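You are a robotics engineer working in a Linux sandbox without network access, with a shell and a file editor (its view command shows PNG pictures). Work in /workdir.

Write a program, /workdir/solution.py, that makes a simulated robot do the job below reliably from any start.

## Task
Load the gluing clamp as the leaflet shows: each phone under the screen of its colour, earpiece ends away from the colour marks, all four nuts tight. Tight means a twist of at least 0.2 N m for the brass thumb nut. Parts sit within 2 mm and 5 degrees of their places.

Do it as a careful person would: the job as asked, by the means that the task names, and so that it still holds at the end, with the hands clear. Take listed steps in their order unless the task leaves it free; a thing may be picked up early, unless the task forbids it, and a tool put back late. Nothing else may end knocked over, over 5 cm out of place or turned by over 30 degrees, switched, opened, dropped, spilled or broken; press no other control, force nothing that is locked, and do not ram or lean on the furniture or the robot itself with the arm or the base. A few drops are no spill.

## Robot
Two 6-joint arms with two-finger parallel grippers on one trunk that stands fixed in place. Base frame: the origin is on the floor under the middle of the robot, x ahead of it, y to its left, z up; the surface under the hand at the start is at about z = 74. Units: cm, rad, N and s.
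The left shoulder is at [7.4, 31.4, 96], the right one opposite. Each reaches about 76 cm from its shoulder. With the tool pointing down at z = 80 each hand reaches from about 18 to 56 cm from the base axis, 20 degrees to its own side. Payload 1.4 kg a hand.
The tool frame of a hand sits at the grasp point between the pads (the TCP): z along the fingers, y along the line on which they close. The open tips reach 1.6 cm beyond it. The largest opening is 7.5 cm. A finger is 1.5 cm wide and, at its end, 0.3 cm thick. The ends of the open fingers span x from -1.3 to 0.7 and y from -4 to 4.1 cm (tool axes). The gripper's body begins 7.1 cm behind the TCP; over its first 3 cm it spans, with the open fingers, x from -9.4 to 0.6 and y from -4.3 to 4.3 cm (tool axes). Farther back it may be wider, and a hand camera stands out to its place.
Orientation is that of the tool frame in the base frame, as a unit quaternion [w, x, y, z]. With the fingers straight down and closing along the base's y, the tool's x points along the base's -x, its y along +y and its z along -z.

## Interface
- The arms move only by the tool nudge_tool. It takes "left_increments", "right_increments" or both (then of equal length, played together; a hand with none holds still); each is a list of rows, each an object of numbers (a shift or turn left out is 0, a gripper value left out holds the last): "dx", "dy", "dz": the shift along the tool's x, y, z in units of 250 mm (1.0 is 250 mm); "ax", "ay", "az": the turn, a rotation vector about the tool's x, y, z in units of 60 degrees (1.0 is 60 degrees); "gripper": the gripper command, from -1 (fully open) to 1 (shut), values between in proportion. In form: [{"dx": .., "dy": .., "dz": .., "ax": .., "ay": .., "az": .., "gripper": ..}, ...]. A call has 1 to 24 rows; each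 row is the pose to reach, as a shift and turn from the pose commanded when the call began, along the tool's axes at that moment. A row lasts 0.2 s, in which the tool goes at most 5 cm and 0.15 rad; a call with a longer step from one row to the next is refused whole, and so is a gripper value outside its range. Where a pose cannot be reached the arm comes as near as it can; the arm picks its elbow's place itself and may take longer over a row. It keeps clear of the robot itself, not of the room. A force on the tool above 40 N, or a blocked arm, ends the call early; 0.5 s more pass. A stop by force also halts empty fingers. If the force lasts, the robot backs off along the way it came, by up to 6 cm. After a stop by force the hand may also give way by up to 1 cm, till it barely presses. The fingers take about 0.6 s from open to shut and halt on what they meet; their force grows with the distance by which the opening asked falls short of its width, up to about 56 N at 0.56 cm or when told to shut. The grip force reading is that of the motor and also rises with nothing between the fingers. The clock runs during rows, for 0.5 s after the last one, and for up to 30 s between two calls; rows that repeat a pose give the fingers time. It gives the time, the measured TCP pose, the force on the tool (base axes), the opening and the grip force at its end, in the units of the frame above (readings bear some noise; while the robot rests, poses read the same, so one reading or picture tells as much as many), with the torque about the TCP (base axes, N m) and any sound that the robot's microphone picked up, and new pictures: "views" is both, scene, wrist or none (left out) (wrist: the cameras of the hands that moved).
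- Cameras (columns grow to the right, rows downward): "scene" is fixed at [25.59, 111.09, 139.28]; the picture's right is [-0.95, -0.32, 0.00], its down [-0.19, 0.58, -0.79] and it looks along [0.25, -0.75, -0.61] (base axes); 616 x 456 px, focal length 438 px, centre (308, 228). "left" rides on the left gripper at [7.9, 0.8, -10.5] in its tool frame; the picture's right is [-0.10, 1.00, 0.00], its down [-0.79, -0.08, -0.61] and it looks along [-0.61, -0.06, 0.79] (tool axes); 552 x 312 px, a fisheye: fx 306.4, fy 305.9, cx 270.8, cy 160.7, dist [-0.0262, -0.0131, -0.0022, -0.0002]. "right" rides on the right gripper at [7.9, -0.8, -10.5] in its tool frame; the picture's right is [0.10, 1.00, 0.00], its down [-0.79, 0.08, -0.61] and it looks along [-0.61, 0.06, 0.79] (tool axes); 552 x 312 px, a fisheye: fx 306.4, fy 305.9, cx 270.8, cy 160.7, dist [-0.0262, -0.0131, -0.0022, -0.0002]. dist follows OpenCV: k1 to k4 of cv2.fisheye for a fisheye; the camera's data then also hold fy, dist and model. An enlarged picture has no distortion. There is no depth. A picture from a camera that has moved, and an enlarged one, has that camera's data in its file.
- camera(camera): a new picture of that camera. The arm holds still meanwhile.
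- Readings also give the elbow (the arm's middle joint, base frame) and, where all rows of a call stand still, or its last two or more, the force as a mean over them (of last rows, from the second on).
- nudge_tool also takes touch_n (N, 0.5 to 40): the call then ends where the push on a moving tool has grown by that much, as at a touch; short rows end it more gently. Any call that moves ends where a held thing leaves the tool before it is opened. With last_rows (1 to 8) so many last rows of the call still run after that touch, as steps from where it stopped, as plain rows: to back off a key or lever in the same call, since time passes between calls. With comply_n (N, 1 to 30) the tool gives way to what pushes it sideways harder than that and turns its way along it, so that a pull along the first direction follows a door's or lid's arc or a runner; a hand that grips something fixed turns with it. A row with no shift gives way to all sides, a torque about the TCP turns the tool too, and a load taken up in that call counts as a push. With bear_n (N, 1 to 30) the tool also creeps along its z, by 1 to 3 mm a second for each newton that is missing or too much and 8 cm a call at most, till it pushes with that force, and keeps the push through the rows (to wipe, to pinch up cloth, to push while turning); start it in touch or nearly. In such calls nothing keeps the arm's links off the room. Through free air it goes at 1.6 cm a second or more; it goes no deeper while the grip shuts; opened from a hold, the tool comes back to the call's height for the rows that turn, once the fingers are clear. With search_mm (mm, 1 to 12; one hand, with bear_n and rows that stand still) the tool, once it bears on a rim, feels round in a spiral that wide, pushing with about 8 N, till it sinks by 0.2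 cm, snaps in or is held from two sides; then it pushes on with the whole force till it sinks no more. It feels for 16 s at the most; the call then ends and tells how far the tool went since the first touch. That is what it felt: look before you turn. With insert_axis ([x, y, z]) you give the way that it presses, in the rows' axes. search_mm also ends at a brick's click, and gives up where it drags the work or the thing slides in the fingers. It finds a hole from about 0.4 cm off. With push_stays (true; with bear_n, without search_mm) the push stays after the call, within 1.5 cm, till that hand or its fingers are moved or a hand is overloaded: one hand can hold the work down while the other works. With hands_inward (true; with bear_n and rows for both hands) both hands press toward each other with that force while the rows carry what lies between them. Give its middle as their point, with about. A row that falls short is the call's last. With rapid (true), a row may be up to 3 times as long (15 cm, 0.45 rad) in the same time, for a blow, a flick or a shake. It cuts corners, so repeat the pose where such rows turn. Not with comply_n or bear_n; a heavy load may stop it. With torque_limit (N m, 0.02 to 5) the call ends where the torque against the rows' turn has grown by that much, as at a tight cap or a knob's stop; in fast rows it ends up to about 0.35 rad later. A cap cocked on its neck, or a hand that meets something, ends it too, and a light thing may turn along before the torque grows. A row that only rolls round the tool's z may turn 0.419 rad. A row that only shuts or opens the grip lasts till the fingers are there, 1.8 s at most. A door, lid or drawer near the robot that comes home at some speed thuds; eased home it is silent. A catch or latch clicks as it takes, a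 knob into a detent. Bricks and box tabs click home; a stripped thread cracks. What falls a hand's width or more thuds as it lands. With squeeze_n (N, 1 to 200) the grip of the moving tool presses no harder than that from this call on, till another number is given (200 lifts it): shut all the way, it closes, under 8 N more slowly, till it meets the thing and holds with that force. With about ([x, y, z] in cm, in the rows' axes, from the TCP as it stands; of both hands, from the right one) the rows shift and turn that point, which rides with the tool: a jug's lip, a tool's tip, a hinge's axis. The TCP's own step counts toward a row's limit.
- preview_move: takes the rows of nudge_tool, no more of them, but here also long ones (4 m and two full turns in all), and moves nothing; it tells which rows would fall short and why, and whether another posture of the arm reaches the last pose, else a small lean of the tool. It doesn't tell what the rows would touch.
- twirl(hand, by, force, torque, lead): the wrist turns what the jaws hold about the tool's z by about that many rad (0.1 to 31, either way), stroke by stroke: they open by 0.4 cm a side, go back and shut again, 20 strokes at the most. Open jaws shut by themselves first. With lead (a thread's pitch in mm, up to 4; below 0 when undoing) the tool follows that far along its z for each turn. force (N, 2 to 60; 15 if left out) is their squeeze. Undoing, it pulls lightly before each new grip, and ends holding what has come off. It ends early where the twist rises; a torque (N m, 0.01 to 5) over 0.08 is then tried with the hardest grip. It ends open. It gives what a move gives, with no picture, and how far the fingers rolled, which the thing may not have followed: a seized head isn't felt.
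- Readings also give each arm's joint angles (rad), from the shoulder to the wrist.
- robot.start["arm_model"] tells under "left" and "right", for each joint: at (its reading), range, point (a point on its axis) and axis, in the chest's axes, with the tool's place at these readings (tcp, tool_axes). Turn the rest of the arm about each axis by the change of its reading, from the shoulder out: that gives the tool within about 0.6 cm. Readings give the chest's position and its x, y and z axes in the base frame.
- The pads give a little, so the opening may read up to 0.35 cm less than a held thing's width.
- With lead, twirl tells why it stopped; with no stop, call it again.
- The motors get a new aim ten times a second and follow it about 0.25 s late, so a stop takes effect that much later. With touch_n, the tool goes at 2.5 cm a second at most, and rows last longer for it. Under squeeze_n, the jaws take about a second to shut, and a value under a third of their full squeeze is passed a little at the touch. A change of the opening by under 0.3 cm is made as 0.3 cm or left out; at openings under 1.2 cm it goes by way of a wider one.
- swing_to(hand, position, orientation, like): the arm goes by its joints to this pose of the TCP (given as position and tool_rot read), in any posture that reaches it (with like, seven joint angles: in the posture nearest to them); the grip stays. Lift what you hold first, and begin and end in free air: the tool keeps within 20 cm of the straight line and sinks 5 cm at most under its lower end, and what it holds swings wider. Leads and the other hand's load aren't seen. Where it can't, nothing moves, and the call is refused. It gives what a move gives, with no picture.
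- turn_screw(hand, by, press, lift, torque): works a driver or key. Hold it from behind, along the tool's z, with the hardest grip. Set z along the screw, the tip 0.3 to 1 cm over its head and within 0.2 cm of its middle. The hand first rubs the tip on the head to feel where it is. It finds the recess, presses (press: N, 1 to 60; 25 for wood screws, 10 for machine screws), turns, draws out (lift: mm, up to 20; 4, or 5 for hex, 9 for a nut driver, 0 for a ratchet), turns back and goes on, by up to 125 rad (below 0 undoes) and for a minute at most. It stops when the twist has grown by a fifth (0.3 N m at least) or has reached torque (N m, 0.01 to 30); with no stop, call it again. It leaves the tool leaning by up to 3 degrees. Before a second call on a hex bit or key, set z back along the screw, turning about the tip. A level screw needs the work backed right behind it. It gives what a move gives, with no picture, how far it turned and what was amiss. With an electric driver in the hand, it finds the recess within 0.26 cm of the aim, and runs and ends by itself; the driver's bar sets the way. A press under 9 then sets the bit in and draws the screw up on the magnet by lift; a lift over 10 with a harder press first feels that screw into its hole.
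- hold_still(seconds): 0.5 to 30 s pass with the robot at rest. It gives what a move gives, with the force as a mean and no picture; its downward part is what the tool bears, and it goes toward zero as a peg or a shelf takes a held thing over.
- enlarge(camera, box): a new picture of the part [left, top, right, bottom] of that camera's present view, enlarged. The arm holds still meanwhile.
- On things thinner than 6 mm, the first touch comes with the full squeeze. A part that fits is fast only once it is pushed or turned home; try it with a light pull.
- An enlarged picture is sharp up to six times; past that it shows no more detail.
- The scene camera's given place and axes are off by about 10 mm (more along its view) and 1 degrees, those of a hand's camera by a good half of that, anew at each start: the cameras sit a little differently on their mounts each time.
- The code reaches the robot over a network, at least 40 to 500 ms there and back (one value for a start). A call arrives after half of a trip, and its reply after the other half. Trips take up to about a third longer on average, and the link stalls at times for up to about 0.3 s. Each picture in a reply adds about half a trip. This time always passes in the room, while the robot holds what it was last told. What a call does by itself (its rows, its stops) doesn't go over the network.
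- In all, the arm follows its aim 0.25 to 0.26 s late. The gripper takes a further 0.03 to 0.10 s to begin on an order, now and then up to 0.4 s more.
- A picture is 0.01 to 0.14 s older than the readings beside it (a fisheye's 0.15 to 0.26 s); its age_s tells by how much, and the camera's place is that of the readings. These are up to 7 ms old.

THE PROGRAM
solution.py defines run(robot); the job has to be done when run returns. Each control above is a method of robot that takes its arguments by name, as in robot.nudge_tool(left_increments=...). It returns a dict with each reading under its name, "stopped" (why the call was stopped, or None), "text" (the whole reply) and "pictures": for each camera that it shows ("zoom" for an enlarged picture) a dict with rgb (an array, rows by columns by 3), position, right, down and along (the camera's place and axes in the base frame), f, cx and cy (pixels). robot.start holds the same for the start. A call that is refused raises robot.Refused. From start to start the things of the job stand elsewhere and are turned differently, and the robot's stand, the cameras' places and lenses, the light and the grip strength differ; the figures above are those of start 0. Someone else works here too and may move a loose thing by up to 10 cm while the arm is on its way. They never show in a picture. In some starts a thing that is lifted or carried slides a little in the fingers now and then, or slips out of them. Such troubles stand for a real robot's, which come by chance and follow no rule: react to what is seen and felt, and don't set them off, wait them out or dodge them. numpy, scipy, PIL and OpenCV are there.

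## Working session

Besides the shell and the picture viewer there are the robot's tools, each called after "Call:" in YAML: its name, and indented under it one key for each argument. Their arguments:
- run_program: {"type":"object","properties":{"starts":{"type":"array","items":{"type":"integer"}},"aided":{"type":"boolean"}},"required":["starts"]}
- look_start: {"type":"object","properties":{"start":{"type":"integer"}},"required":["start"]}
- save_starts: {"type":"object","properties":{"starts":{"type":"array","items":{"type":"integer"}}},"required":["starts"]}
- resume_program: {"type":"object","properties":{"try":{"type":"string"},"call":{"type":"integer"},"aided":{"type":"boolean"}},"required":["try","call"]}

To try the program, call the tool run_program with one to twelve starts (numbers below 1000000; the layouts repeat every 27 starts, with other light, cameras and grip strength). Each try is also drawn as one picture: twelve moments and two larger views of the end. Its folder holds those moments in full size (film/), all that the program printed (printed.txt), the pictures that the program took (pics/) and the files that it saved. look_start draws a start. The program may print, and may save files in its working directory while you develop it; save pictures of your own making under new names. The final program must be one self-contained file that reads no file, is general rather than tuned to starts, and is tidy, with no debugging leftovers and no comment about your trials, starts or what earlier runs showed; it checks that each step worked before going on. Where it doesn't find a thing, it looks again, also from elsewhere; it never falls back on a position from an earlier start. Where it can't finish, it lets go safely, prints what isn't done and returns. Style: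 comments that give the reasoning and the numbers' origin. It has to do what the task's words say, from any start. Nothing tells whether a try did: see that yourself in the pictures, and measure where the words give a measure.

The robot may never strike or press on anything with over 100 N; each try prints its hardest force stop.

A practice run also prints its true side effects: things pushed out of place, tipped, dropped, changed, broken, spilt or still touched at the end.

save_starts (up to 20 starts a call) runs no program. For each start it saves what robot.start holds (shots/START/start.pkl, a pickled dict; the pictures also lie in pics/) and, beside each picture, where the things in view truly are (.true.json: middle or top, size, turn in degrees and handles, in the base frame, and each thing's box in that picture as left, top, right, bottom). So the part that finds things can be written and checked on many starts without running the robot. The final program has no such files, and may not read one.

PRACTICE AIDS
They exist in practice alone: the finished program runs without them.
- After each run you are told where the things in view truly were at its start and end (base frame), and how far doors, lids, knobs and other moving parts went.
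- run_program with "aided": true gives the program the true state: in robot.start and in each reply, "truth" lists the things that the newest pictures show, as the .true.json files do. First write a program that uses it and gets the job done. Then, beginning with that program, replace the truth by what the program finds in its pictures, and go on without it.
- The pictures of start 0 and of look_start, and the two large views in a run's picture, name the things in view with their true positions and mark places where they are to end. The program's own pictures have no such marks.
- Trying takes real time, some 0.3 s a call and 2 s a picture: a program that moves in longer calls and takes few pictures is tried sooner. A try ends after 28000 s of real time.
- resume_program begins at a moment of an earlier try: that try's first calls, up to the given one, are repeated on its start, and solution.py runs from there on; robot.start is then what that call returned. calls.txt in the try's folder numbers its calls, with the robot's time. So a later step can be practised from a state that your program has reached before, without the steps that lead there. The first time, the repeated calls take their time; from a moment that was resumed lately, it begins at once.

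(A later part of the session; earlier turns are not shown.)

```bash
cd /workdir && cat src/70_hands.py
```

```text
# ---------------------------------------------------------------- moving the parts

SQUEEZE = {'phone': 20, 'screen': 12, 'pad': 6, 'platen': 20, 'bar': 50, 'nut': 20}
CLOSE_UP = (115, 0, 427, 312)  # the square of the fisheye's picture round the fingers
TILTS = np.array([0, 8, 16, 23, 29, 34, 39]) * DEG  # beyond these the camera sees a flat part almost edge on
STEEP_TILTS = np.r_[TILTS, 43 * DEG, 47 * DEG]  # at 53 degrees it would be as low as the fingertips


def cost_of(way):
    return way[0]


def pinch(depth, along, yaw, tilt):
    """The tool's pose in a part's frame, with the tips that far under its top face and ahead of its middle."""
    return shift(z=-depth) @ turn(z=yaw) @ shift(along) @ tool_axes(0, tilt) @ shift(*-TIP)


def nut_pinch(depth, yaw, tilt):
    """The pads reach 1.3 cm ahead of the tips when upright, and less the more they tilt.

    Tilted back, as for a nut that has tipped over, the hand swings about the middle of the nut's rim.
    """
    ahead = max(tilt, 0)
    return flat(0, 0, -0.45, yaw) @ turn(y=ahead - tilt) @ pinch(depth - 0.45, -0.55 + 0.6 * ahead, 0, ahead)


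@lru_cache
def pinches(shape):
    """Ways to hold a part across its width, each with a cost, cheapest first."""
    if shape is NUT:
        ways = [((tilt / 0.7) ** 2, nut_pinch(1.1, yaw, tilt))
                for tilt in np.r_[STEEP_TILTS, np.arange(-60, 0, 10) * DEG] for yaw in np.arange(0, 360, 15) * DEG]
    elif shape is BAR:
        # Tilted, and held toward its far end, a bar shows the hole in that end between the fingers.
        ways = [(((tilt - 0.28) / 0.15) ** 2 + ((along - 3) / 2) ** 2, pinch(0.9, along, yaw, tilt))
                for tilt in TILTS[2:5] for along in range(1, 5) for yaw in (0, np.pi)]
    else:
        # A hold a little short of the middle lets the camera see both ends.
        ways = [((tilt / 0.5) ** 2 + ((along + 1.3 - tilt) / 2.4) ** 2, pinch(shape.thick, along, yaw, tilt))
                for tilt in TILTS for along in np.arange(-4.3, 4.3, 0.5) for yaw in (0, np.pi)]
    return sorted(ways, key=cost_of)


@lru_cache
def shoves(shape):
    """Ways to push a part over the mat: the fingertips' way, and the part's pose after each cm, in its frame.

    The part slides along the force, and turns by the force's moment over the square of its friction's
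    mean lever. Within 0.4 rad of a side's normal the fingers do not slip.
    """
    (a, b), ways = shape.half, []
    spots = [((a, 1), (1, 0)), ((a, 0), (1, 0)), ((a - 1.2, b), (0, 1)), ((a - 3, b), (0, 1)), ((0, b), (0, 1))]
    for point, normal in {(tuple(np.multiply(p, s)), tuple(np.multiply(n, s))) for p, n in spots for s in CORNERS}:
        point, normal = np.r_[point, 0], np.r_[normal, 0]
        for aside in (-0.4, 0, 0.4):
            force = -rot((0, 0, aside)) @ normal
            spin = np.cross(point, force) / (0.65 * norm(shape.half)) ** 2
            step = flat(*np.r_[force, spin[2]] / norm(force + np.cross(spin, point)))
            poses = [np.linalg.matrix_power(step, n) for n in (0, *range(11))]
            ways.append(([point + 1.3 * normal] + [apply(T, point + 0.25 * normal) for T in poses[1:]], poses))
    return ways


def slips(shape, held, tipped):
    """Poses in the tool frame that a held part may have slid to, or also sunk or tipped to."""
    up = unit(held[:3, 2] * (1, 0, 1))
    along = np.cross((0, 1, 0), up)
    centred = pose(held[:3, 3] * (1, 0, 1), rot(np.cross(held[:3, 2], up)) @ held[:3, :3])
    pivot, most = (apply(centred, (0, 0, -0.45)), 0.5) if shape is NUT else (TIP, 0.25)
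    changes = [(0, 0), (0.4, 0), (-0.4, 0)] + [(0, share * most) for share in (-1, -0.7, -0.35, 0.35, 0.7, 1)]
    return [shift(*pivot) @ turn(y=tip) @ shift(*u * along + w * up - pivot) @ centred
            for u in (-1.2, -0.6, -0.25, 0, 0.25, 0.6, 1.2) for w, tip in (changes if tipped else changes[:1])]


def span(shape):
    """The opening to go round a part: little for the wide ones, for there is little room beside the studs."""
    return 2 * shape.half[1] + {NUT: 2.4, BAR: 1.6}.get(shape, 0.9)


def aside(shape, miss):
    """The level part of a miss in the bed's axes. A bar's place along its length is seen much less well."""
    return norm(miss[:2] * (1, 0.4 if shape is BAR else 1))


class Hands(Bench):
    """Picks parts up and lays them down."""

    def __init__(self, robot):
        super().__init__(robot)
        self.load = None  # the arm, the thing in its hand and where that lay
        self.attempt, self.failed = None, []  # the tool's pose in the step at hand, and in those that went wrong

    def pose_cost(self, arm, T, opening, obstacles):
        """How awkward a tool pose is; infinite where it is out of reach or runs into something."""
        slack = arm.slack(arm.solve(lifted(T, 1)))
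        room = min(obstacles.room(T, opening), arm.headroom(T, opening)) if slack > 0 else -1
        if room < -0.15:
            return np.inf
        # Poses like those that failed are shunned, so that the same failure is not met for ever.
        shunned = sum(np.exp(-norm(gap(T, other) / np.repeat((1.5, 0.25), 3)) ** 2) for other in self.failed)
        return 3 * ramp(room, 0.7, -0.15) ** 2 + 1.5 * ramp(slack, 0.3, 0) ** 2 + 2 * shunned

    def endings(self, arm, shape, goal, hold):
        """Poses that serve as well as the goal, each with a cost."""
        if shape is NUT:
            # Let go on the mat with a lean of up to 0.5 rad, a nut falls upright; the hand then tilts less.
            hand, on_mat = hold @ turn(y=np.pi), goal[2, 3] < self.level + 5
            tilt = np.arcsin(hand[2, 0])
            lean = np.clip(tilt, -0.55, TILTS[-1] if on_mat else np.pi) - tilt
            upright = flat(*goal[:3, 3], arm.bearing(goal[:3, 3]))
            return [(abs(by) / 2 + abs(lean), upright @ turn(z=by) @ turn(y=-lean) @ turn(z=-heading(hand)))
                    for by in (0, -0.7, 0.7, -1.4, 1.4) if on_mat or not lean]
        # A bar's holes take the studs' tips even when it is rolled, which gains 0.45 cm of reach a degree.
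        rolls = np.arange(-10, 11) * DEG if shape is BAR else [0]
        mouth = shift(z=-0.75)
        return [((roll / 0.06) ** 2, goal @ turn(z=yaw) @ mouth @ turn(x=roll) @ inv(mouth))
                for yaw in np.arange(0, 2 * np.pi, shape.period) for roll in sorted(rolls, key=abs)]

    def best_hold(self, arm, thing, start, goal):
        """The cheapest (cost, hold, end pose) to take a thing from a pose, or from anywhere, to another; or None."""
        shape, obstacles, best = thing.shape, self.obstacles(thing), (np.inf,)
        for cost, hold in pinches(shape):
            if cost > best[0]:
                break
            if start is not None:
                ground = apply(start, shape.solids[0].vertices)[:, 2].min() - 0.5 * (shape is NUT)
                if apply(start @ hold, fingertips(span(shape)))[:, 2].min() < max(ground, self.level - 0.1) - 0.3:
                    continue
                cost += self.pose_cost(arm, start @ hold, span(shape), obstacles)
            for extra, T in self.endings(arm, shape, goal, hold):
                if cost + extra < best[0]:
                    total = cost + extra + self.pose_cost(arm, T @ hold, span(shape), obstacles)
                    best = min(best, (total, hold, T), key=cost_of)
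        return best if best[0] < np.inf else None

    def approach(self, arm, thing, hold):
        """Looks at a thing from over the hold. False where it lies too differently for the plan."""
        planned, back = thing.T, min(1, thing.shape.half[0] / 6)
        self.travel(arm, arm.within_reach(lifted(planned @ hold @ shift(back, 0, -1.5), 3)), opening=span(thing.shape))
        picture = arm.look()
        if not self.spot(picture, thing, 13):
            self.lose(thing)
            raise Trouble(f'the {thing.shape.name} was not where it had been seen')
        d = gap(planned, thing.T)
        return norm(d[:3]) < 1.2 and norm(d[3:]) < (0.25 if thing.shape is NUT else 0.12)

    def offset(self, arm, thing, hold):
        """Looks at the thing between the open fingers, and tells how far these are from the hold."""
        before = thing.T
        if not self.spot(arm.look(CLOSE_UP), thing, 1.5) or norm(gap(before, thing.T)[3:]) > 0.25:
            raise Trouble(f'the {thing.shape.name} does not lie between the fingers as planned')
        return (arm.T @ inv(hold) - thing.T)[:3, 3]

    def down_to_part(self, arm, thing, hold):
        """Lowers the open fingers round a flat part; returns their height over the hold."""
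        back = inv(hold)
        arm.line_up(back, thing.T, thing.shape.thick + 1.0, 0.4)
        self.offset(arm, thing, hold)
        arm.line_up(back, thing.T, thing.shape.thick + 1.0, 0.12)
        # Beside a stand, the mat does not stop the tips at the right depth.
        aloft = apply(thing.T @ hold, TIP)[2] > self.level + 0.65
        arm.lower((arm.T @ back - thing.T)[2, 3] - 0.2 * aloft)
        return self.offset(arm, thing, hold)[2]

    def down_to_nut(self, arm, nut, hold):
        """The same, but straight down: near the arm's base the shoulder's arc would take a finger through a nut."""
        drift = np.zeros(3)
        for _ in range(3):
            arm.go(arm.within_reach(lifted(nut.T @ hold, 2.4)), speed=1.5)
            self.offset(arm, nut, hold)
            arm.go(shift(*-drift) @ nut.T @ hold, speed=0.7)
            miss = self.offset(arm, nut, hold)
            note('  down to nut', miss)  # dev
            if norm(miss[:2]) < 0.5:
                return miss[2]
            # The same move misses in the same way.
            drift[:2] += 0.7 * miss[:2]
        raise Trouble('the fingers do not get round a nut')

    def pick(self, arm, thing, hold):
        shape, self.attempt = thing.shape, thing.T @ hold
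        height = (self.down_to_nut if shape is NUT else self.down_to_part)(arm, thing, hold)
        for _ in range(3):
            # More than the 10 N that friction may feign means that a finger stands on something.
            if height > 0.3 * shape.thick and arm.reply[arm.side + '_ft_force'][2] < 10:
                arm.lower_further(height)
                height = self.offset(arm, thing, hold)[2]
        note('before grip', slope(hold) / DEG, gap(thing.T @ hold, arm.T))  # dev
        if height > 0.65 * shape.thick:
            raise Trouble(f'the fingers did not get down beside the {shape.name}')
        arm.relax()
        arm.grip(0, SQUEEZE[shape.kind])
        note('gripped', arm.opening, arm.reply[arm.side + '_grip_force'], gap(thing.T @ hold, arm.T))  # dev
        if not self.holds(arm, shape):
            raise Trouble(f'the fingers missed the {shape.name}')
        self.load, thing.held = (arm, thing, thing.T), inv(arm.T) @ thing.T
        thing.held[1, 3] = 0
        self.withdraw(arm, 2.5)
        self.spot_held(arm, arm.look(CLOSE_UP), thing, 0.3)

    @staticmethod
    def holds(arm, shape):
        """The opening reads up to 0.35 cm less than a held thing's width, and foam gives more."""
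        return -(0.9 if shape is PAD else 0.45) < arm.opening - 2 * shape.half[1] < 0.2

    def spot_held(self, arm, picture, thing, reach=0.1, needed=True):
        """Refreshes the pose in the hand: a part may slide along the fingers or tip between them."""
        if not self.holds(arm, thing.shape):
            raise Trouble(f'the {thing.shape.name} has left the fingers')
        shape = make_pad(arm.opening + 0.03) if thing.shape is PAD else thing.shape
        thing.T, trust = arm.T @ thing.held, (0.3, 0.3, 0.05, 0.03)
        seen = picture.sight(shape, thing.T, reach, trust)

        def score(sighting):
            # What is held lies midway between the fingers.
            return sighting.share - 0.5 * max(0, abs(apply(inv(arm.T), sighting.T[:3, 3])[1]) - 0.25)
        # A bar's long edges fit wherever it has slid to.
        if score(seen) < 0.75 or shape is BAR:
            guesses = slips(shape, thing.held, score(seen) < 0.75)
            other = max((picture.sight(shape, arm.T @ T, 0.3, trust) for T in guesses), key=score)
            seen = other if score(other) > score(seen) + 0.05 else seen
        note('  held', seen.share, seen.colour, seen.count, gap(thing.T, seen.T), np.sqrt(np.diag(seen.spread))[:3])  # dev
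        shown(picture, thing.shape, seen)  # dev
        if seen.share > 0.5:
            thing.T, thing.held = seen.T, inv(arm.T) @ seen.T
        elif needed:
            raise Trouble(f'the {shape.name} is not made out in the fingers')

    def carry(self, arm, thing, goal):
        """As low as clears everything, and by a lane before the bed, so that a slip does no harm."""
        held = thing.held
        start, obstacles = arm.T @ held, self.obstacles(thing)
        (_, a, _), (_, b, _) = (apply(inv(self.bed.T), T[:3, 3]) for T in (start, goal))
        lane = []
        if thing.shape not in (BAR, NUT) and abs(b) < 16 < abs(a):
            lane = [apply(self.bed.T, (u, v, 0))[:2] for u, v in ((-14, np.sign(a) * 21), (-14, b / 2), (-5, 0.7 * b))]
        for z in max(start[2, 3], goal[2, 3] + 2.3) + np.array([0, 1.5, 3, 4.5, 6, 7.5]):
            stops = [lifted(start, z - start[2, 3])] + [pose((*p, z), goal[:3, :3]) for p in lane + [goal[:2, 3]]]
            stops = [arm.within_reach(T @ inv(held)) for T in stops + [lifted(goal, 2.3)]]
            way = [arm.true(q) for q in arm.rows_through(stops, 1.5)]
            if all(thing.shape.solids[0].clearance(apply(inv(T @ held), obstacles.points)).min() > 0.9
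                   and obstacles.room(T, round(arm.opening, 1)) > 0.1 for T in way):
                break
        note('carry at', z)  # dev
        try:
            arm.go(*stops)
        finally:
            thing.T = arm.T @ held

    def release(self, arm, thing):
        arm.grip(span(thing.shape))
        self.load = None

    @staticmethod
    def withdraw(arm, height=4):
        arm.go(arm.within_reach(lifted(arm.T, height)), speed=1.5)

    def set_down(self, arm, thing, goal):
        """Lays the held thing down where a few millimetres do not matter."""
        self.carry(arm, thing, goal)
        self.spot_held(arm, arm.look(CLOSE_UP), thing, needed=False)
        arm.line_up(thing.held, goal, 1.0, 0.2)
        arm.lower((arm.T @ thing.held - goal)[2, 3] + 0.15)
        arm.relax()
        thing.T = arm.T @ thing.held
        self.release(arm, thing)
        self.spot(arm.look(CLOSE_UP), thing, 1.5)
        note('set down', gap(goal, thing.T) * [1, 1, 1, 57, 57, 57])  # dev
        self.withdraw(arm)

    def miss(self, arm, thing, end):
        """How far the held thing is from a pose in the bed's frame; both are measured in one picture."""
        picture = arm.look(CLOSE_UP)
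        self.spot_held(arm, picture, thing)
        if not (self.spot_bed(picture) or self.spot_bed(arm.look())):
            raise Trouble('the bed is not made out')
        miss = gap(end, inv(self.bed.T) @ thing.T)
        note('miss', miss * [1, 1, 1, 57, 57, 57])  # dev
        return miss

    def hover(self, arm, thing, end, miss):
        """Lines the held thing up over its place; returns its height over it."""
        for _ in range(3):
            if not arm.line_up(thing.held, self.bed.T @ end, 1.0, 0.05):
                break
            miss = self.miss(arm, thing, end)
        return miss[2]

    def lay(self, arm, thing, end):
        """Lands a flat part, anew till it is within the play of its nest."""
        if thing.shape is PAD:
            # Foam creeps 0.05 cm away from the arm as it is let go.
            end = shift(-0.05) @ end
        miss = self.miss(arm, thing, end)
        if thing.shape.kind == 'screen':
            # Tips that stand out under a screen meet the phone's rim first; it drops the rest.
            end = lifted(end, max(0, -apply(inv(thing.held), TIP)[2] - thing.shape.thick))
        for attempt in range(7):
            arm.lower(self.hover(arm, thing, end, miss))
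            miss = self.miss(arm, thing, end)
            if miss[2] > 0.1 and norm(miss[:2]) < 0.2:
                arm.lower_further(0.4)
                miss = self.miss(arm, thing, end)
            arm.relax()
            if miss[2] < 0.3 and norm(miss[:2]) < 0.08 + 0.012 * attempt and abs(miss[5]) < 0.02:
                return
        raise Trouble(f'the {thing.shape.name} does not land in its place')

    def work_down(self, arm, thing, end, height, depth):
        """Lowers a bar or a nut to that depth under the studs' tips, with a wiggle wherever it hangs."""
        idle = 0
        while idle < 2:
            before, step = arm.T, min(max(height, 0) + 0.9, height + depth)
            arm.lower(step)
            if (before - arm.T)[2, 3] < step - 0.3 or idle:
                arm.wiggle(0.9 + 0.7 * idle if thing.shape is BAR else 0.6 + 0.3 * idle)
            miss = self.miss(arm, thing, end)
            # One end of a bar may hang while the other goes down; 0.02 rad of its slope is noise.
            last, height = height, miss[2] + (thing.shape is BAR) * STUD_V * max(0, abs(miss[3]) - 0.02)
            if aside(thing.shape, miss) > 0.9:
                break
            if height < 0.3 - depth:
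                return height
            idle = idle + 1 if height > min(last, 0) - 0.3 else 0
        self.withdraw(arm, 1 - miss[2])

    def thread(self, arm, thing, end, seat):
        """Brings a bar or a nut from the studs' tips at `end` down to its seat."""
        depth = (end - seat)[2, 3]
        # The distance from the camera is the least sure, so the studs are felt for to either side of it.
        # A bar's far hole looks 0.2 cm nearer than it is, and a tilted hand that bears on a stud slides ahead.
        steps = np.array([0, 1, -1, 0, 2, -2, 1, -1])
        for offset in 0.25 * steps - 0.2 if thing.shape is BAR else -0.3 * steps[:6] - 0.05:
            ahead = unit((inv(self.bed.T) @ arm.T)[:3, 0] * (-1, -1, 0))
            aim = shift(*offset * ahead) @ end
            miss = self.miss(arm, thing, aim)
            if np.pi - slope(thing.held) > STEEP_TILTS[-1] + 2 * DEG:
                raise Trouble(f'the {thing.shape.name} has tipped in the fingers')
            height = self.hover(arm, thing, aim, miss)
            height = self.work_down(arm, thing, end, height, min(depth, 1.7))
            if height is not None and thing.shape is BAR:
                height = self.work_down(arm, thing, end, height, depth - 0.15)
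            if height is not None:
                return arm.relax()
        raise Trouble(f'the {thing.shape.name} does not go onto its studs')

    def put(self, arm, thing, end, seat):
        """Lands the held thing at `end`, from where it goes to its seat; both are in the bed's frame."""
        self.carry(arm, thing, self.bed.T @ end)
        self.attempt = self.bed.T @ end @ inv(thing.held)
        if thing.shape in (BAR, NUT):
            self.thread(arm, thing, end, seat)
        else:
            self.lay(arm, thing, end)
        self.release(arm, thing)
        thing.T = self.bed.T @ like(thing.shape, seat, end)
        self.check(arm.look(CLOSE_UP), thing, seat)
        self.withdraw(arm)

    def check(self, picture, thing, seat):
        """Enters a thing as in place or not, as the picture shows it."""
        shape, thing.seat = thing.shape, None
        seen = self.spot(picture, thing, 1.5)
        # The bed was last measured from nearby, which serves for a nut.
        if not (seen and (self.spot_bed(picture) or shape is NUT)):
            return False
        place = like(shape, inv(self.bed.T) @ thing.T, seat)
        lean, ease, middle = slope(place), min(thing.doubts, 4), seat
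        if shape in (BAR, NUT):
            # The studs hold it in place, if only it is down on them.
            side, height, angle, most_lean = (0.5, 0.55, 0.03, 0.06) if shape is BAR else (0.5, 0.35, 0.15, 0.15)
        else:
            # Of the 0.2 cm allowed, 0.05 go to the error of this measure. A second try need not be as good.
            side, height, angle, most_lean = 0.11 + 0.01 * ease, 0.13, 0.035, 0.035
            if shape not in (PAD, PLATEN):
                # A nest or a phone's lips leave 0.05 cm of play, and a part that rides on them leans by 0.018 rad.
                # The edges of these thin parts look 0.05 cm farther off than they are.
                side, most_lean, middle = 0.12 + 0.02 * ease, 0.012, shift(0.05) @ seat
            # Seen at a slant, height and distance trade off; a thing that lies flat settles that.
            guess = self.bed.T @ flat(*place[:2, 3], seat[2, 3], heading(place))
            level = picture.sight(shape, guess, 0.3, LEVEL, self.over(thing))
            note('  free', seen.share, level.share, gap(seat, place) * [1, 1, 1, 57, 57, 57])  # dev
            if level.share > seen.share - 0.06:
                place = inv(self.bed.T) @ level.T
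        miss = gap(middle, place)
        note('CHECK', shape.name, gap(seat, place) * [1, 1, 1, 57, 57, 57])  # dev
        if aside(shape, miss) < side and abs(miss[2]) < height and abs(miss[5]) < angle and lean < most_lean:
            thing.seat = like(shape, seat, place) if shape in (BAR, NUT) else place
        thing.doubts += thing.seat is None
        return thing.seat is not None

    def push(self, arm, thing, way, end):
        """Pushes a thing to `end` with the shut fingertips; the way and the end are in its frame."""
        planned, self.attempt = thing.T, thing.T @ way[0]
        self.travel(arm, arm.within_reach(lifted(planned @ pose(UP, way[0][:3, :3]), 3.5)), opening=7.5)
        # From here the thing's height is known in this posture's own errors.
        self.spot(arm.look(), thing, 1.5)
        start = flat(*thing.T[:3, 3], heading(thing.T))
        arm.grip(0, SQUEEZE['pad'])
        arm.go(arm.within_reach(lifted(start @ way[0], 3)))
        arm.line_up(inv(way[0]), start, 1.3, 0.2)
        arm.lower((arm.T - start @ way[0])[2, 3] - 0.15)
        note('pressing', arm.reply[arm.side + '_ft_force'], gap(start @ way[0], arm.T))  # dev
        thing.T = start @ end
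        rows = [arm.solve(start @ T) for T in way[1:]]
        # A slanted finger would ride up over the part unless it pressed down; the part needs about 1.3 N.
        force = 1.3 * unit((start @ (way[-1] - way[0]))[:3, 3]) - UP
        aims = [aim + arm.strain(q, force) for aim, q in zip(arm.lead(rows)[0], rows)]
        arm.play(np.repeat(aims + aims[-1:], 2, axis=0))
        note('dragged', arm.reply[arm.side + '_ft_force'], gap(start @ way[-1], arm.T))  # dev
        arm.go(start @ way[-2], lifted(start @ way[-2], 3), speed=1.5)
        note('predicted', gap(start, thing.T) * [1, 1, 1, 57, 57, 57])  # dev
```

```bash
cd /workdir && cat src/80_nuts.py src/90_job.py
```

```text
# ---------------------------------------------------------------- the studs and the nuts

NUT_DOWN = PHONE['gold'].thick + SCREEN['gold'].thick + PAD.thick + PLATEN.thick + BAR.thick + NUT.thick
RUN_DOWN = 29  # rad; at a pitch of 0.125 cm, 0.58 of the 0.75 cm from a stud's first thread to the bar
TIGHT = 0.35  # N m: the 0.2 asked, and room for the error of a twist reckoned from the motors
AJAR = 4.6  # the opening between strokes: 1 cm to either side of a nut


class Clamp(Hands):
    """Works the nuts. The far ones are out of reach of an upright hand, so a tilted one swings round the stud."""

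    def __init__(self, robot):
        super().__init__(robot)
        self.home = None  # where the bed stood before it was pulled

    def stroke(self, nut, widest):
        """The hand's tilt, and its headings over the widest clockwise stroke that it can make round the nut."""
        arm, obstacles, ways = self.left, self.obstacles(nut), []
        centre = shift(*apply(self.bed.T, (*nut.seat[:2, 3], NUT_DOWN)))
        yaws = arm.bearing(centre[:3, 3]) + np.arange(12, -13, -1) * 0.125
        for tilt in STEEP_TILTS:
            costs = np.array([self.pose_cost(arm, centre @ nut_pinch(1.15, yaw, tilt), AJAR, obstacles)
                              for yaw in yaws])
            for i, j in ((i, j) for i in range(25) for j in range(i + 4, min(i + int(widest / 0.125), 24) + 2)):
                cost = costs[i:j].max() + (tilt / 0.45) ** 2 + abs(i + j - 25) / 50 - 4 * np.log(j - i - 1)
                ways.append((cost, tilt, yaws[i:j]))
        cost, tilt, yaws = min(ways, key=cost_of)
        if cost == np.inf:
            raise Trouble('the hand finds no room to turn a nut')
        note('STROKE', nut.seat[:3, 3], cost, tilt / DEG, (yaws[[0, -1]] - arm.bearing(centre[:3, 3])) / DEG)  # dev
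        return tilt, yaws

    @staticmethod
    def grasp(nut, tilt, yaw, lower=0.0):
        """The tips reach past the rim, which is 0.9 cm thick, and stay 0.25 over the bar."""
        return shift(*nut.T[:3, 3]) @ nut_pinch(1.15 + lower, yaw, tilt)

    def spot_nut(self, nut):
        if not (self.spot(self.left.look(CLOSE_UP), nut, 1.5) or self.spot(self.left.look(), nut, 3)):
            # One that has a turn or two of thread cannot have come off.
            if nut.turned < 10:
                self.withdraw(self.left)
                self.lose(nut)
            raise Trouble('a nut is not made out on its stud')

    def straddle(self, nut, tilt, yaw):
        """Lowers the open fingers round a nut."""
        arm, self.attempt = self.left, self.grasp(nut, tilt, yaw)
        self.travel(arm, arm.within_reach(lifted(self.attempt, 3)), opening=AJAR)
        self.spot_nut(nut)
        arm.go(self.grasp(nut, tilt, yaw), speed=1.0)

    def seize(self, nut, tilt, yaw):
        """Shuts the fingers once a picture shows the nut's rim between the pads."""
        arm = self.left
        for attempt in range(7):
            if attempt:
                arm.hop(arm.joints_for(self.grasp(nut, tilt, yaw)))
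            self.spot_nut(nut)
            miss, ease = gap(self.grasp(nut, tilt, yaw), arm.T), 0.03 * attempt
            note('  seize', miss[:3])  # dev
            if norm(miss[:2]) < 0.45 + ease and -0.3 < miss[2] < 0.3 + ease:
                arm.grip(0)
                if self.holds(arm, NUT):
                    return
                arm.grip(AJAR)
        raise Trouble('the fingers miss a nut')

    def swing(self, nut, tilt, yaws, lower=0.0):
        """Swings the hand round a nut; returns the twist against a clockwise turn, the joints' friction included."""
        arm = self.left
        aims, _ = arm.lead([arm.solve(self.grasp(nut, tilt, yaw, lower)) for yaw in yaws])
        with suppress(Short):
            arm.play(aims + aims[-1:] * 2)
        return arm.reply['left_moment'][2]

    def run_down(self, nut):
        """Screws a nut on to just over the bar: one end pressed alone would lever the other up elevenfold."""
        arm, (tilt, yaws) = self.left, self.stroke(nut, 3.0)
        self.straddle(nut, tilt, yaws[0])
        while True:
            self.seize(nut, tilt, yaws[0])
            # Aimed a little low, the hand sets the threads into each other and follows them.
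            twist = self.swing(nut, tilt, yaws[1:], 0.1)
            nut.turned += yaws[0] - yaws[-1]
            note('RUN', nut.turned, twist, nut.T[2, 3] - self.bed.T[2, 3], gap(self.grasp(nut, tilt, yaws[-1]), arm.T)[:3], arm.opening)  # dev
            arm.grip(AJAR)
            if nut.turned > RUN_DOWN - 1 or twist > 0.25:
                return self.withdraw(arm, 3)
            self.swing(nut, tilt, yaws[-2::-1])

    def draw_up(self, nut):
        """Makes one stroke in short steps. Returns the angle at which the nut is tight, infinite if it is not."""
        arm, (tilt, yaws) = self.left, self.stroke(nut, 2.5)
        self.straddle(nut, tilt, yaws[0])
        # A step with open fingers shows what the joints' own friction adds to the reading.
        friction, yaw, twist = self.swing(nut, tilt, yaws[1:2]), yaws[1], 0.0
        self.seize(nut, tilt, yaw)
        log = []  # dev
        while yaw > yaws[-1] and twist < TIGHT:
            # Once the bar bears, the twist grows by up to 3 N m a rad; only a free nut gets longer steps.
            yaw = max(yaws[-1], yaw - (0.22 if twist < 0.12 and yaws[1] - yaw > 0.25 else 0.11))
            twist = self.swing(nut, tilt, [yaw], 0.05) - np.clip(friction, 0.03, 0.15)
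            log.append('%.0f:%.2f' % ((yaws[1] - yaw) / DEG, twist))  # dev
        nut.turned += yaws[1] - yaw
        note('DRAW', nut.seat[:2, 3], nut.turned, friction, *log, gap(self.grasp(nut, tilt, yaw), arm.T)[:3], arm.opening)  # dev
        arm.grip(AJAR)
        self.withdraw(arm, 3)
        return yaws[1] - yaw if twist >= TIGHT else np.inf

    def tighten(self):
        """Draws the nuts up in turn, crosswise. Each eases the others, so in the end all must hold in one round."""
        nuts = [t for t in self.things if t.shape is NUT]
        nuts.sort(key=lambda t: (t.seat[0, 3] * t.seat[1, 3] > 0, t.seat[0, 3]), reverse=True)
        for nut in nuts:
            if nut.turned < RUN_DOWN - 1:
                self.run_down(nut)
                ckpt(self, 'run down')  # dev
        due = nuts
        for _ in range(25):
            angles = [self.draw_up(nut) for nut in due]
            # The fingers may turn by 0.4 rad before they bear on the knurl.
            if due is nuts and max(angles) < 0.6:
                return
            due = [nut for nut, angle in zip(due, angles) if angle == np.inf] or nuts
        raise Trouble('the nuts do not get tight')

    def pull(self, stud, length):
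        """Pinches a stud's tip, given in the bed's frame, and pulls it toward the colour marks."""
        arm, obstacles, way = self.left, self.obstacles(), -length * unit(self.home[:3, 0] * (1, 1, 0))

        def at(hold):
            return shift(*apply(self.bed.T, stud)) @ hold
        holds = [(tilt, nut_pinch(1.25, arm.bearing(apply(self.bed.T, stud)) + aside, tilt))
                 for tilt in STEEP_TILTS for aside in (0, -0.35, 0.35)]
        cost, hold = min((((tilt / 0.6) ** 2 + self.pose_cost(arm, at(hold), AJAR, obstacles), hold)
                          for tilt, hold in holds), key=cost_of)
        if cost == np.inf:
            raise Trouble('the hand finds no room to pull the bed')
        self.attempt = at(hold)
        self.travel(arm, arm.within_reach(lifted(at(hold), 3)), opening=AJAR)
        for _ in range(2):
            if not (self.spot_bed(arm.look(CLOSE_UP)) or self.spot_bed(arm.look())):
                raise Trouble('the bed is not made out')
            arm.hop(arm.joints_for(at(hold)))
        arm.grip(0)
        note('PULL', stud, length, 180 - slope(hold) / DEG, gap(at(hold), arm.T)[:3], arm.opening)  # dev
        if arm.opening < 0.25:
            raise Trouble('the fingers missed a stud')
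        arm.drag(way)
        # The bed turns about the stud at its other end, more or less.
        other = shift(stud[0], -stud[1])
        self.move_bed(self.bed.T @ other @ turn(z=length / (2 * stud[1])) @ inv(other))
        arm.grip(AJAR)
        self.withdraw(arm, 3)

    def draw_bed(self):
        """Walks the bed 3.8 cm nearer, of the 5 allowed, and turns it by 8 degrees toward the arm.

        Pulled at one end, it slides under half the force.
        """
        studs = np.array([(-STUD_U, side * STUD_V, STUD_TOP) for side in (1, -1)])
        for _ in range(7):
            # It is always measured from the same place, so that the arm's errors drop out.
            view = self.view_of(apply(self.bed.T if self.home is None else self.home, (-4, 0, 2)), 24, 0)
            if not any(map(self.spot_bed, self.tour(*view))):
                raise Trouble('the bed is not made out')
            self.home = self.bed.T if self.home is None else self.home
            lags = (5.7, 1.9) + (apply(inv(self.home) @ self.bed.T, studs) - studs)[:, 0]
            note('LAGS', lags, gap(self.home, self.bed.T) * [1, 1, 1, 57, 57, 57])  # dev
            if lags.mean() < 0.45:
                return
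            self.pull(studs[lags.argmax()], min(lags.max() + 0.5, 2 * lags.mean(), 4))


# ---------------------------------------------------------------- the job

def leaflet():
    """The leaflet's steps: for each, the parts with their seats in the bed's frame."""
    steps, w = [], 0.0
    for shapes in (PHONE, SCREEN, dict.fromkeys(COLOURS, PAD), dict.fromkeys(COLOURS, PLATEN)):
        w += shapes['gold'].thick
        steps.append([(shapes[colour], shift(0, NEST_V[colour], w)) for colour in COLOURS])
    steps.append([(BAR, flat(side * STUD_U, 0, w + BAR.thick, np.pi / 2)) for side in (-1, 1)])
    # A nut drops 0.8 cm over a stud's tip before the threads meet.
    steps.append([(NUT, shift(su * STUD_U, sv * STUD_V, STUD_TOP + NUT.thick - 0.8)) for su, sv in CORNERS[::-1]])
    return steps


STEPS = leaflet()
SEATS = [seat for step in STEPS for seat in step]


class Job(Clamp):
    """Decides what to do next from where the things are, so that a mishap is mended like any other state."""

    drawn = False  # whether the bed has been pulled nearer

    def seated(self, shape, seat):
        return next((t for t in self.things
                     if t.shape is shape and t.seat is not None and norm((t.seat - seat)[:2, 3]) < 1), None)

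    def next_step(self):
        """The number of the first step that is not done, and its free seats."""
        for number, step in enumerate(STEPS):
            free = [(shape, seat) for shape, seat in step if not self.seated(shape, seat)]
            if free:
                return number, free
        return len(STEPS), []

    def stray(self):
        """The topmost of the things that lie on the bed but not in their place."""
        return max((t for t in self.things if t.seat is None and self.bed.covers(t.T[:3, 3])),
                   key=lambda t: t.T[2, 3], default=None)

    def seat_for(self, thing, seats):
        return min((seat for shape, seat in seats if shape is thing.shape),
                   key=lambda seat: norm((self.bed.T @ seat - thing.T)[:2, 3]))

    def landing(self, shape, seat):
        """Where the hand has to bring a part: bars and nuts to the studs' tips."""
        return self.bed.T @ (lifted(seat, STUD_TOP + shape.thick - seat[2, 3]) if shape in (BAR, NUT) else seat)

    def clear(self, thing, T, margin):
        """Whether the thing would have that much room all round if it lay at T."""
        points = self.obstacles(thing).points
        return not Thing(thing.shape, T).covers(points[points[:, 2] > T[2, 3] - thing.shape.thick + 0.3], margin).any()

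    def free_spots(self, thing):
        """Poses, in groups by preference, to lay a thing down for a new hold: on a bare stand or on the mat."""
        shape = thing.shape
        yaws = np.arange(0, shape.period or 0.1, np.pi / 6)
        if shape not in (BAR, NUT):
            yield [lifted(stand.T, shape.thick) @ turn(z=yaw) for stand in self.stands
                   for yaw in yaws if abs(np.sin(yaw)) < 0.6]
        # Before the bed, beside it, farther out, and last in any gap of the mat.
        for us, vs in (((-13.5,), (0, 9, -9)), ((-14, -8, -3, 1), (20, -20)), ((-14, -8, -3), (25, -25, 31, -31)),
                       (range(-21, 0, 3), range(-36, 37, 3))):
            yield [self.bed.T @ flat(u, v, shape.thick - BED.thick, yaw) for u in us for v in vs for yaw in yaws]

    def relay(self, thing, seat):
        """The cheapest (cost, arm, hold, spot) to a spot from which the left arm can finish, or None."""
        best, goal = (np.inf,), self.landing(thing.shape, seat)
        arms = [arm for arm in self.arms if self.best_hold(arm, thing, thing.T, thing.T)]
        least = self.best_hold(self.left, thing, None, goal) if arms else None
        for group, spots in enumerate(self.free_spots(thing) if least else ()):
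            for spot in spots:
                onward = self.clear(thing, spot, 1.5) and self.best_hold(self.left, thing, spot, goal)
                for arm in arms if onward and onward[0] < best[0] else ():
                    way = self.best_hold(arm, thing, thing.T, spot)
                    if way and way[0] + onward[0] < best[0]:
                        best = way[0] + onward[0], arm, *way[1:]
            if best[0] < least[0] + (4 if group < 3 else 8):
                break
        return best if best[0] < np.inf else None

    def rake(self, thing):
        """The best (arm, way, end) to push a thing toward where it can be pinched with ease, or None."""
        arm, obstacles = self.nearer(thing.T[:3, 3]), self.obstacles(thing)
        start = flat(*thing.T[:3, 3], heading(thing.T))

        def tool(point, tilt, roll):
            point = apply(start, point - (0, 0, thing.shape.thick - 0.2))
            return pose(point) @ tool_axes(arm.bearing(point), tilt) @ turn(z=roll) @ shift(*-TIP)

        def awkwardness(T):
            # Where there is no hold yet, the nearer the wrist of a tilted one comes, the better.
            wrists = [apply(T @ pinch(0, -3, yaw, TILTS[-1]), -arm.chain.hand) for yaw in (0, np.pi)]
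            beyond = norm((wrists - arm.chain.base)[:, :2]).min() - 53
            hold = self.best_hold(arm, thing, T, T) if beyond < 1 else None
            return min(hold[0], 12) if hold else 14 + max(beyond, 0)
        now, best = awkwardness(start), (np.inf, None)
        for points, poses in shoves(thing.shape):
            # Rolled by a quarter turn, the hand can tilt more and reach 5 cm farther.
            _, sideways, _ = (inv(tool(points[0], 0, 0)) @ start)[:3, :3] @ (points[1] - points[0])
            rolled = [(tilt * DEG, np.copysign(np.pi / 2, sideways)) for tilt in (43, 49, 55)]
            for tilt, roll in [(tilt, 0) for tilt in STEEP_TILTS[2:-1]] + rolled:
                way = [tool(point, tilt, roll) for point in points]
                costs = [self.pose_cost(arm, T, 0, obstacles) for T in way]
                if max(costs[:5]) < 1.5:
                    break
            # A push that is no pull toward the arm may go wrong and take the thing out of reach for good.
            risk = 3 * (1 - unit((way[-1] - way[0])[:2, 3]) @ unit((arm.chain.base - way[0][:3, 3])[:2]))
            for n in range(1, len(way)):
                end = start @ poses[n]
                if max(costs[:n + 1]) == np.inf or not self.clear(thing, end, min(0.8, 0.3 * n - 0.9)):
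                    break
                if n % 2 and n > 1:
                    cost = awkwardness(end) + 0.1 * n + 0.2 * max(costs[:n + 1])
                    if cost < now and cost + risk < best[0]:
                        best = cost + risk, (arm, [inv(start) @ T for T in way[:n + 1]], poses[n])
        return best[1]

    def place(self, thing, seat, hold, end):
        note('PLAN', thing.shape.name, thing.T[:3, 3], 'to', seat[:3, 3], 'hold', hold[:3, 3], 180 - slope(hold) / DEG, 'roll', slope(end) / DEG)  # dev
        end = inv(self.bed.T) @ end
        # A close look may show that a thing on the bed is in its place after all.
        if self.approach(self.left, thing, hold) and not (
                self.bed.covers(thing.T[:3, 3]) and self.check(self.left.look(CLOSE_UP), thing, seat)):
            self.take(self.left, thing, hold)
            self.put(self.left, thing, end, seat)

    def move(self, thing, arm, hold, spot):
        note('RELAY', arm.side, thing.shape.name, thing.T[:3, 3], 'to', spot[:3, 3], heading(spot) / DEG, 'hold', hold[:3, 3], 180 - slope(hold) / DEG)  # dev
        if self.approach(arm, thing, hold):
            self.take(arm, thing, hold)
            self.set_down(arm, thing, spot)

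    def shove(self, thing, arm, way, end):
        note('RAKE', arm.side, thing.shape.name, thing.T[:3, 3], heading(thing.T) / DEG, 'by', gap(thing.T, thing.T @ end) * [1, 1, 1, 57, 57, 57], 'from', apply(way[0], TIP), len(way) - 1, 180 - slope(way[0]) / DEG)  # dev
        planned = thing.T
        self.look_at(thing)
        if norm(gap(planned, thing.T) * (1, 1, 0, 0, 0, 6)) < 1.2:
            self.push(arm, thing, way, end)
            self.look_at(thing)
            if norm((thing.T - planned)[:2, 3]) < 0.25 * norm(end[:2, 3]):
                raise Trouble(f'the {thing.shape.name} does not slide')

    def keep_bed(self, known):
        """The bed's pose from the postures in which it is loaded serves better than one from aside, if they agree."""
        self.move_bed(known if norm((self.bed.T - known)[:3, 3]) < 1.2 and slope(known) < 0.06 else self.bed.T)

    def fell_home(self, seat):
        """Whether a bar that is lost or astray lies in this seat after all, where it may be out of reach."""
        things, known, stray, bar = self.things, self.bed.T, self.stray(), Thing(BAR, self.bed.T @ seat)
        self.things, bar.seat = [t for t in things if t is not stray or t.shape is not BAR] + [bar], seat
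        pictures = self.tour(*self.view_of(apply(known, (-1, 0, 2)), 22, self.random.uniform(-20, 20)))
        seen = pictures and self.spot_bed(pictures[0]) and pictures[0].sight(BAR, bar.T, 0.3, LEVEL)
        found = seen and seen.share > 0.65 and seen.colour > 0.3 and norm((seen.T - bar.T)[:2, 3]) < 0.4
        note('FELL HOME', found, seen and (seen.share, seen.colour))  # dev
        self.things = self.things if found else things
        self.keep_bed(known)
        return found

    def next_things(self, free):
        """The things to deal with next, each with its seat, nearest first."""
        wanted = [t for t in self.things if t.seat is None and any(t.shape is shape for shape, _ in free)]
        # What lies loose on the bed is in the way, and goes first.
        stray = self.stray()
        if stray:
            return [(stray, self.seat_for(stray, free if stray in wanted else SEATS))]
        return [(t, next(seat for shape, seat in free if shape is t.shape))
                for t in sorted(wanted, key=lambda t: norm((t.T - self.bed.T)[:2, 3]))]

    def advance(self, free):
        """Brings one thing to its seat, or else nearer to it."""
        shapes, pairs = [shape for shape, _ in free], self.next_things(free)
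        if BAR in shapes and (self.stray() or self.missing([BAR])) and any(self.fell_home(seat) for _, seat in free):
            return
        if shapes == [BAR] and not self.drawn and not self.stray():
            # The last bar's place may be so far off that the hand would have to roll it by over 8 degrees.
            way = self.best_hold(self.left, Thing(BAR, None), None, self.landing(*free[0]))
            note('far bar', way and way[0], way and slope(way[2]) / DEG)  # dev
            if not way or slope(way[2]) > 8.5 * DEG:
                self.draw_bed()
                self.drawn = True
                return
        ways = [(self.best_hold(self.left, t, t.T, self.landing(t.shape, seat)), t, seat)
                for t, seat in pairs if t.shape in shapes]
        # The bar that lies nearer to the bed goes first, to leave room for such a pull.
        direct = min(((way[0] + 2 * rank * (t.shape is BAR), t, seat, *way[1:])
                      for rank, (way, t, seat) in enumerate(ways) if way), key=cost_of, default=(np.inf,))
        note('direct cost', direct[0])  # dev
        # An awkward hold is riskier than a second pick.
        for thing, seat in pairs if direct[0] > 2.5 else ():
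            way = self.relay(thing, seat)
            if way and way[0] < direct[0] - 1:
                return self.move(thing, *way[1:])
        if direct[0] < np.inf:
            return self.place(*direct[1:])
        if self.missing(shapes):
            self.search(shapes)
            if self.missing(shapes):
                raise Trouble(f'a {shapes[0].kind} is not found')
            return
        for thing, seat in pairs:
            if not thing.followed:
                # From afar it may have been seen wrongly.
                thing.followed = True
                return self.lose(thing)
            way = not self.bed.covers(thing.T[:3, 3]) and self.rake(thing)
            if way:
                return self.shove(thing, *way)
            thing.followed = False
        raise Trouble(f'no hold is found for the {pairs[0][0].shape.name}')

    def take(self, arm, thing, hold):
        """Picks a thing up; a screen leaves its stand behind as an obstacle."""
        self.pick(arm, thing, hold)
        stand = Thing(STAND, lifted(self.load[2], -thing.shape.thick))
        if (thing.shape.kind == 'screen' and abs(self.load[2][2, 3] - self.level - thing.shape.top) < 0.4
                and not any(stand.overlaps(other) for other in self.stands)):
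            self.stands.append(stand)

    def recover(self):
        """Frees the hands: what is still held goes back to where it lay, what has fallen is looked for."""
        if self.load:
            arm, thing, place = self.load
            try:
                if self.holds(arm, thing.shape):
                    self.withdraw(arm, 2)
                    if thing.shape is NUT:
                        place = min(self.endings(arm, NUT, place, inv(thing.held)), key=cost_of, default=(0, place))[1]
                    self.set_down(arm, thing, place)
            except Trouble as trouble:
                print('While laying it back:', trouble)
        for arm in self.arms:
            with suppress(Trouble):
                if arm.T[2, 3] < self.level + 11:
                    arm.grip(min(arm.opening + 1.2, 7.5))
                    self.withdraw(arm, self.level + 12 - arm.T[2, 3])
        if self.load:
            thing, self.load = self.load[1], None
            self.lose(thing)

    def out_of_place(self, things, yaw):
        """Those of the things that a view of the bed from that many degrees aside does not show in their seats."""
        known, off = self.bed.T, []
        for picture in self.tour(*self.view_of(apply(known, (-1, 0, 2)), 22, yaw)):
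            for thing in things if self.spot_bed(picture) else ():
                seen = picture.sight(thing.shape, thing.T, 0.3, LEVEL, self.over(thing))
                miss = gap(thing.T, seen.T)
                note('INSPECT', thing.shape.name, seen.share, seen.colour, seen.cover, seen.count, miss * [1, 1, 1, 57, 57, 57])  # dev
                shown(picture, thing.shape, seen)  # dev
                if seen.cover > 0.35 and (seen.share < 0.4 or norm(miss[:2]) > 0.25 or abs(miss[5]) > 0.05):
                    off.append(thing)
        self.keep_bed(known)
        return off

    def inspect(self):
        """Looks over the tops of the stacks. What two views show out of place loses its seat, and gets a close look."""
        off = [thing for thing in self.things if thing.seat is not None and thing.shape not in (BAR, NUT)
               and not any(t.covers(thing.T[:3, 3], 1) and (t.T - thing.T)[2, 3] > 0.1 for t in self.things)]
        for yaw in (0, 25):
            off = off and self.out_of_place(off, yaw)
        for thing in self.things:
            # Bars and nuts have to come off before anything under them.
            if thing in off or off and thing.shape in (BAR, NUT):
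                thing.seat = None

    def work(self):
        """Goes on till every part is in its seat and the nuts are tight."""
        furthest, doubt, failures = 0, False, 0
        for _ in range(140):
            number, free = self.next_step()
            ckpt(self, number)  # dev
            if number == STOP: return  # dev
            if number > furthest:
                furthest, doubt, failures, self.failed = number, True, 0, []
            try:
                self.attempt = None
                if doubt and not self.stray() and not any(thing.turned for thing in self.things):
                    doubt = False
                    self.inspect()
                elif free:
                    self.advance(free)
                else:
                    return self.tighten()
            except Trouble as trouble:
                failures, doubt = failures + 1, True
                note('TROUBLE', trouble)  # dev
                if failures > MOST: raise  # dev
                if failures > 15:
                    raise
                print('Trying again:', trouble)
                self.failed += [self.attempt] * (self.attempt is not None)
                self.recover()
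        raise Trouble('the work does not get on')

    def leave(self):
        """Lets go of everything and takes the hands away."""
        with suppress(Trouble):
            self.recover()
        for arm in self.arms:
            with suppress(Trouble):
                self.park(arm)


def run(robot):
    job = Job(robot)
    try:
        job.survey()
        job.work()
        print('The clamp is loaded and all four nuts are tight.')
    except Trouble as trouble:
        left = [shape.name for shape, seat in SEATS if not job.seated(shape, seat)]
        print(f'Not done: {trouble}. Not in place: {", ".join(left) or "nothing"}; the nuts are not all tight.')
    finally:
        job.leave()
```

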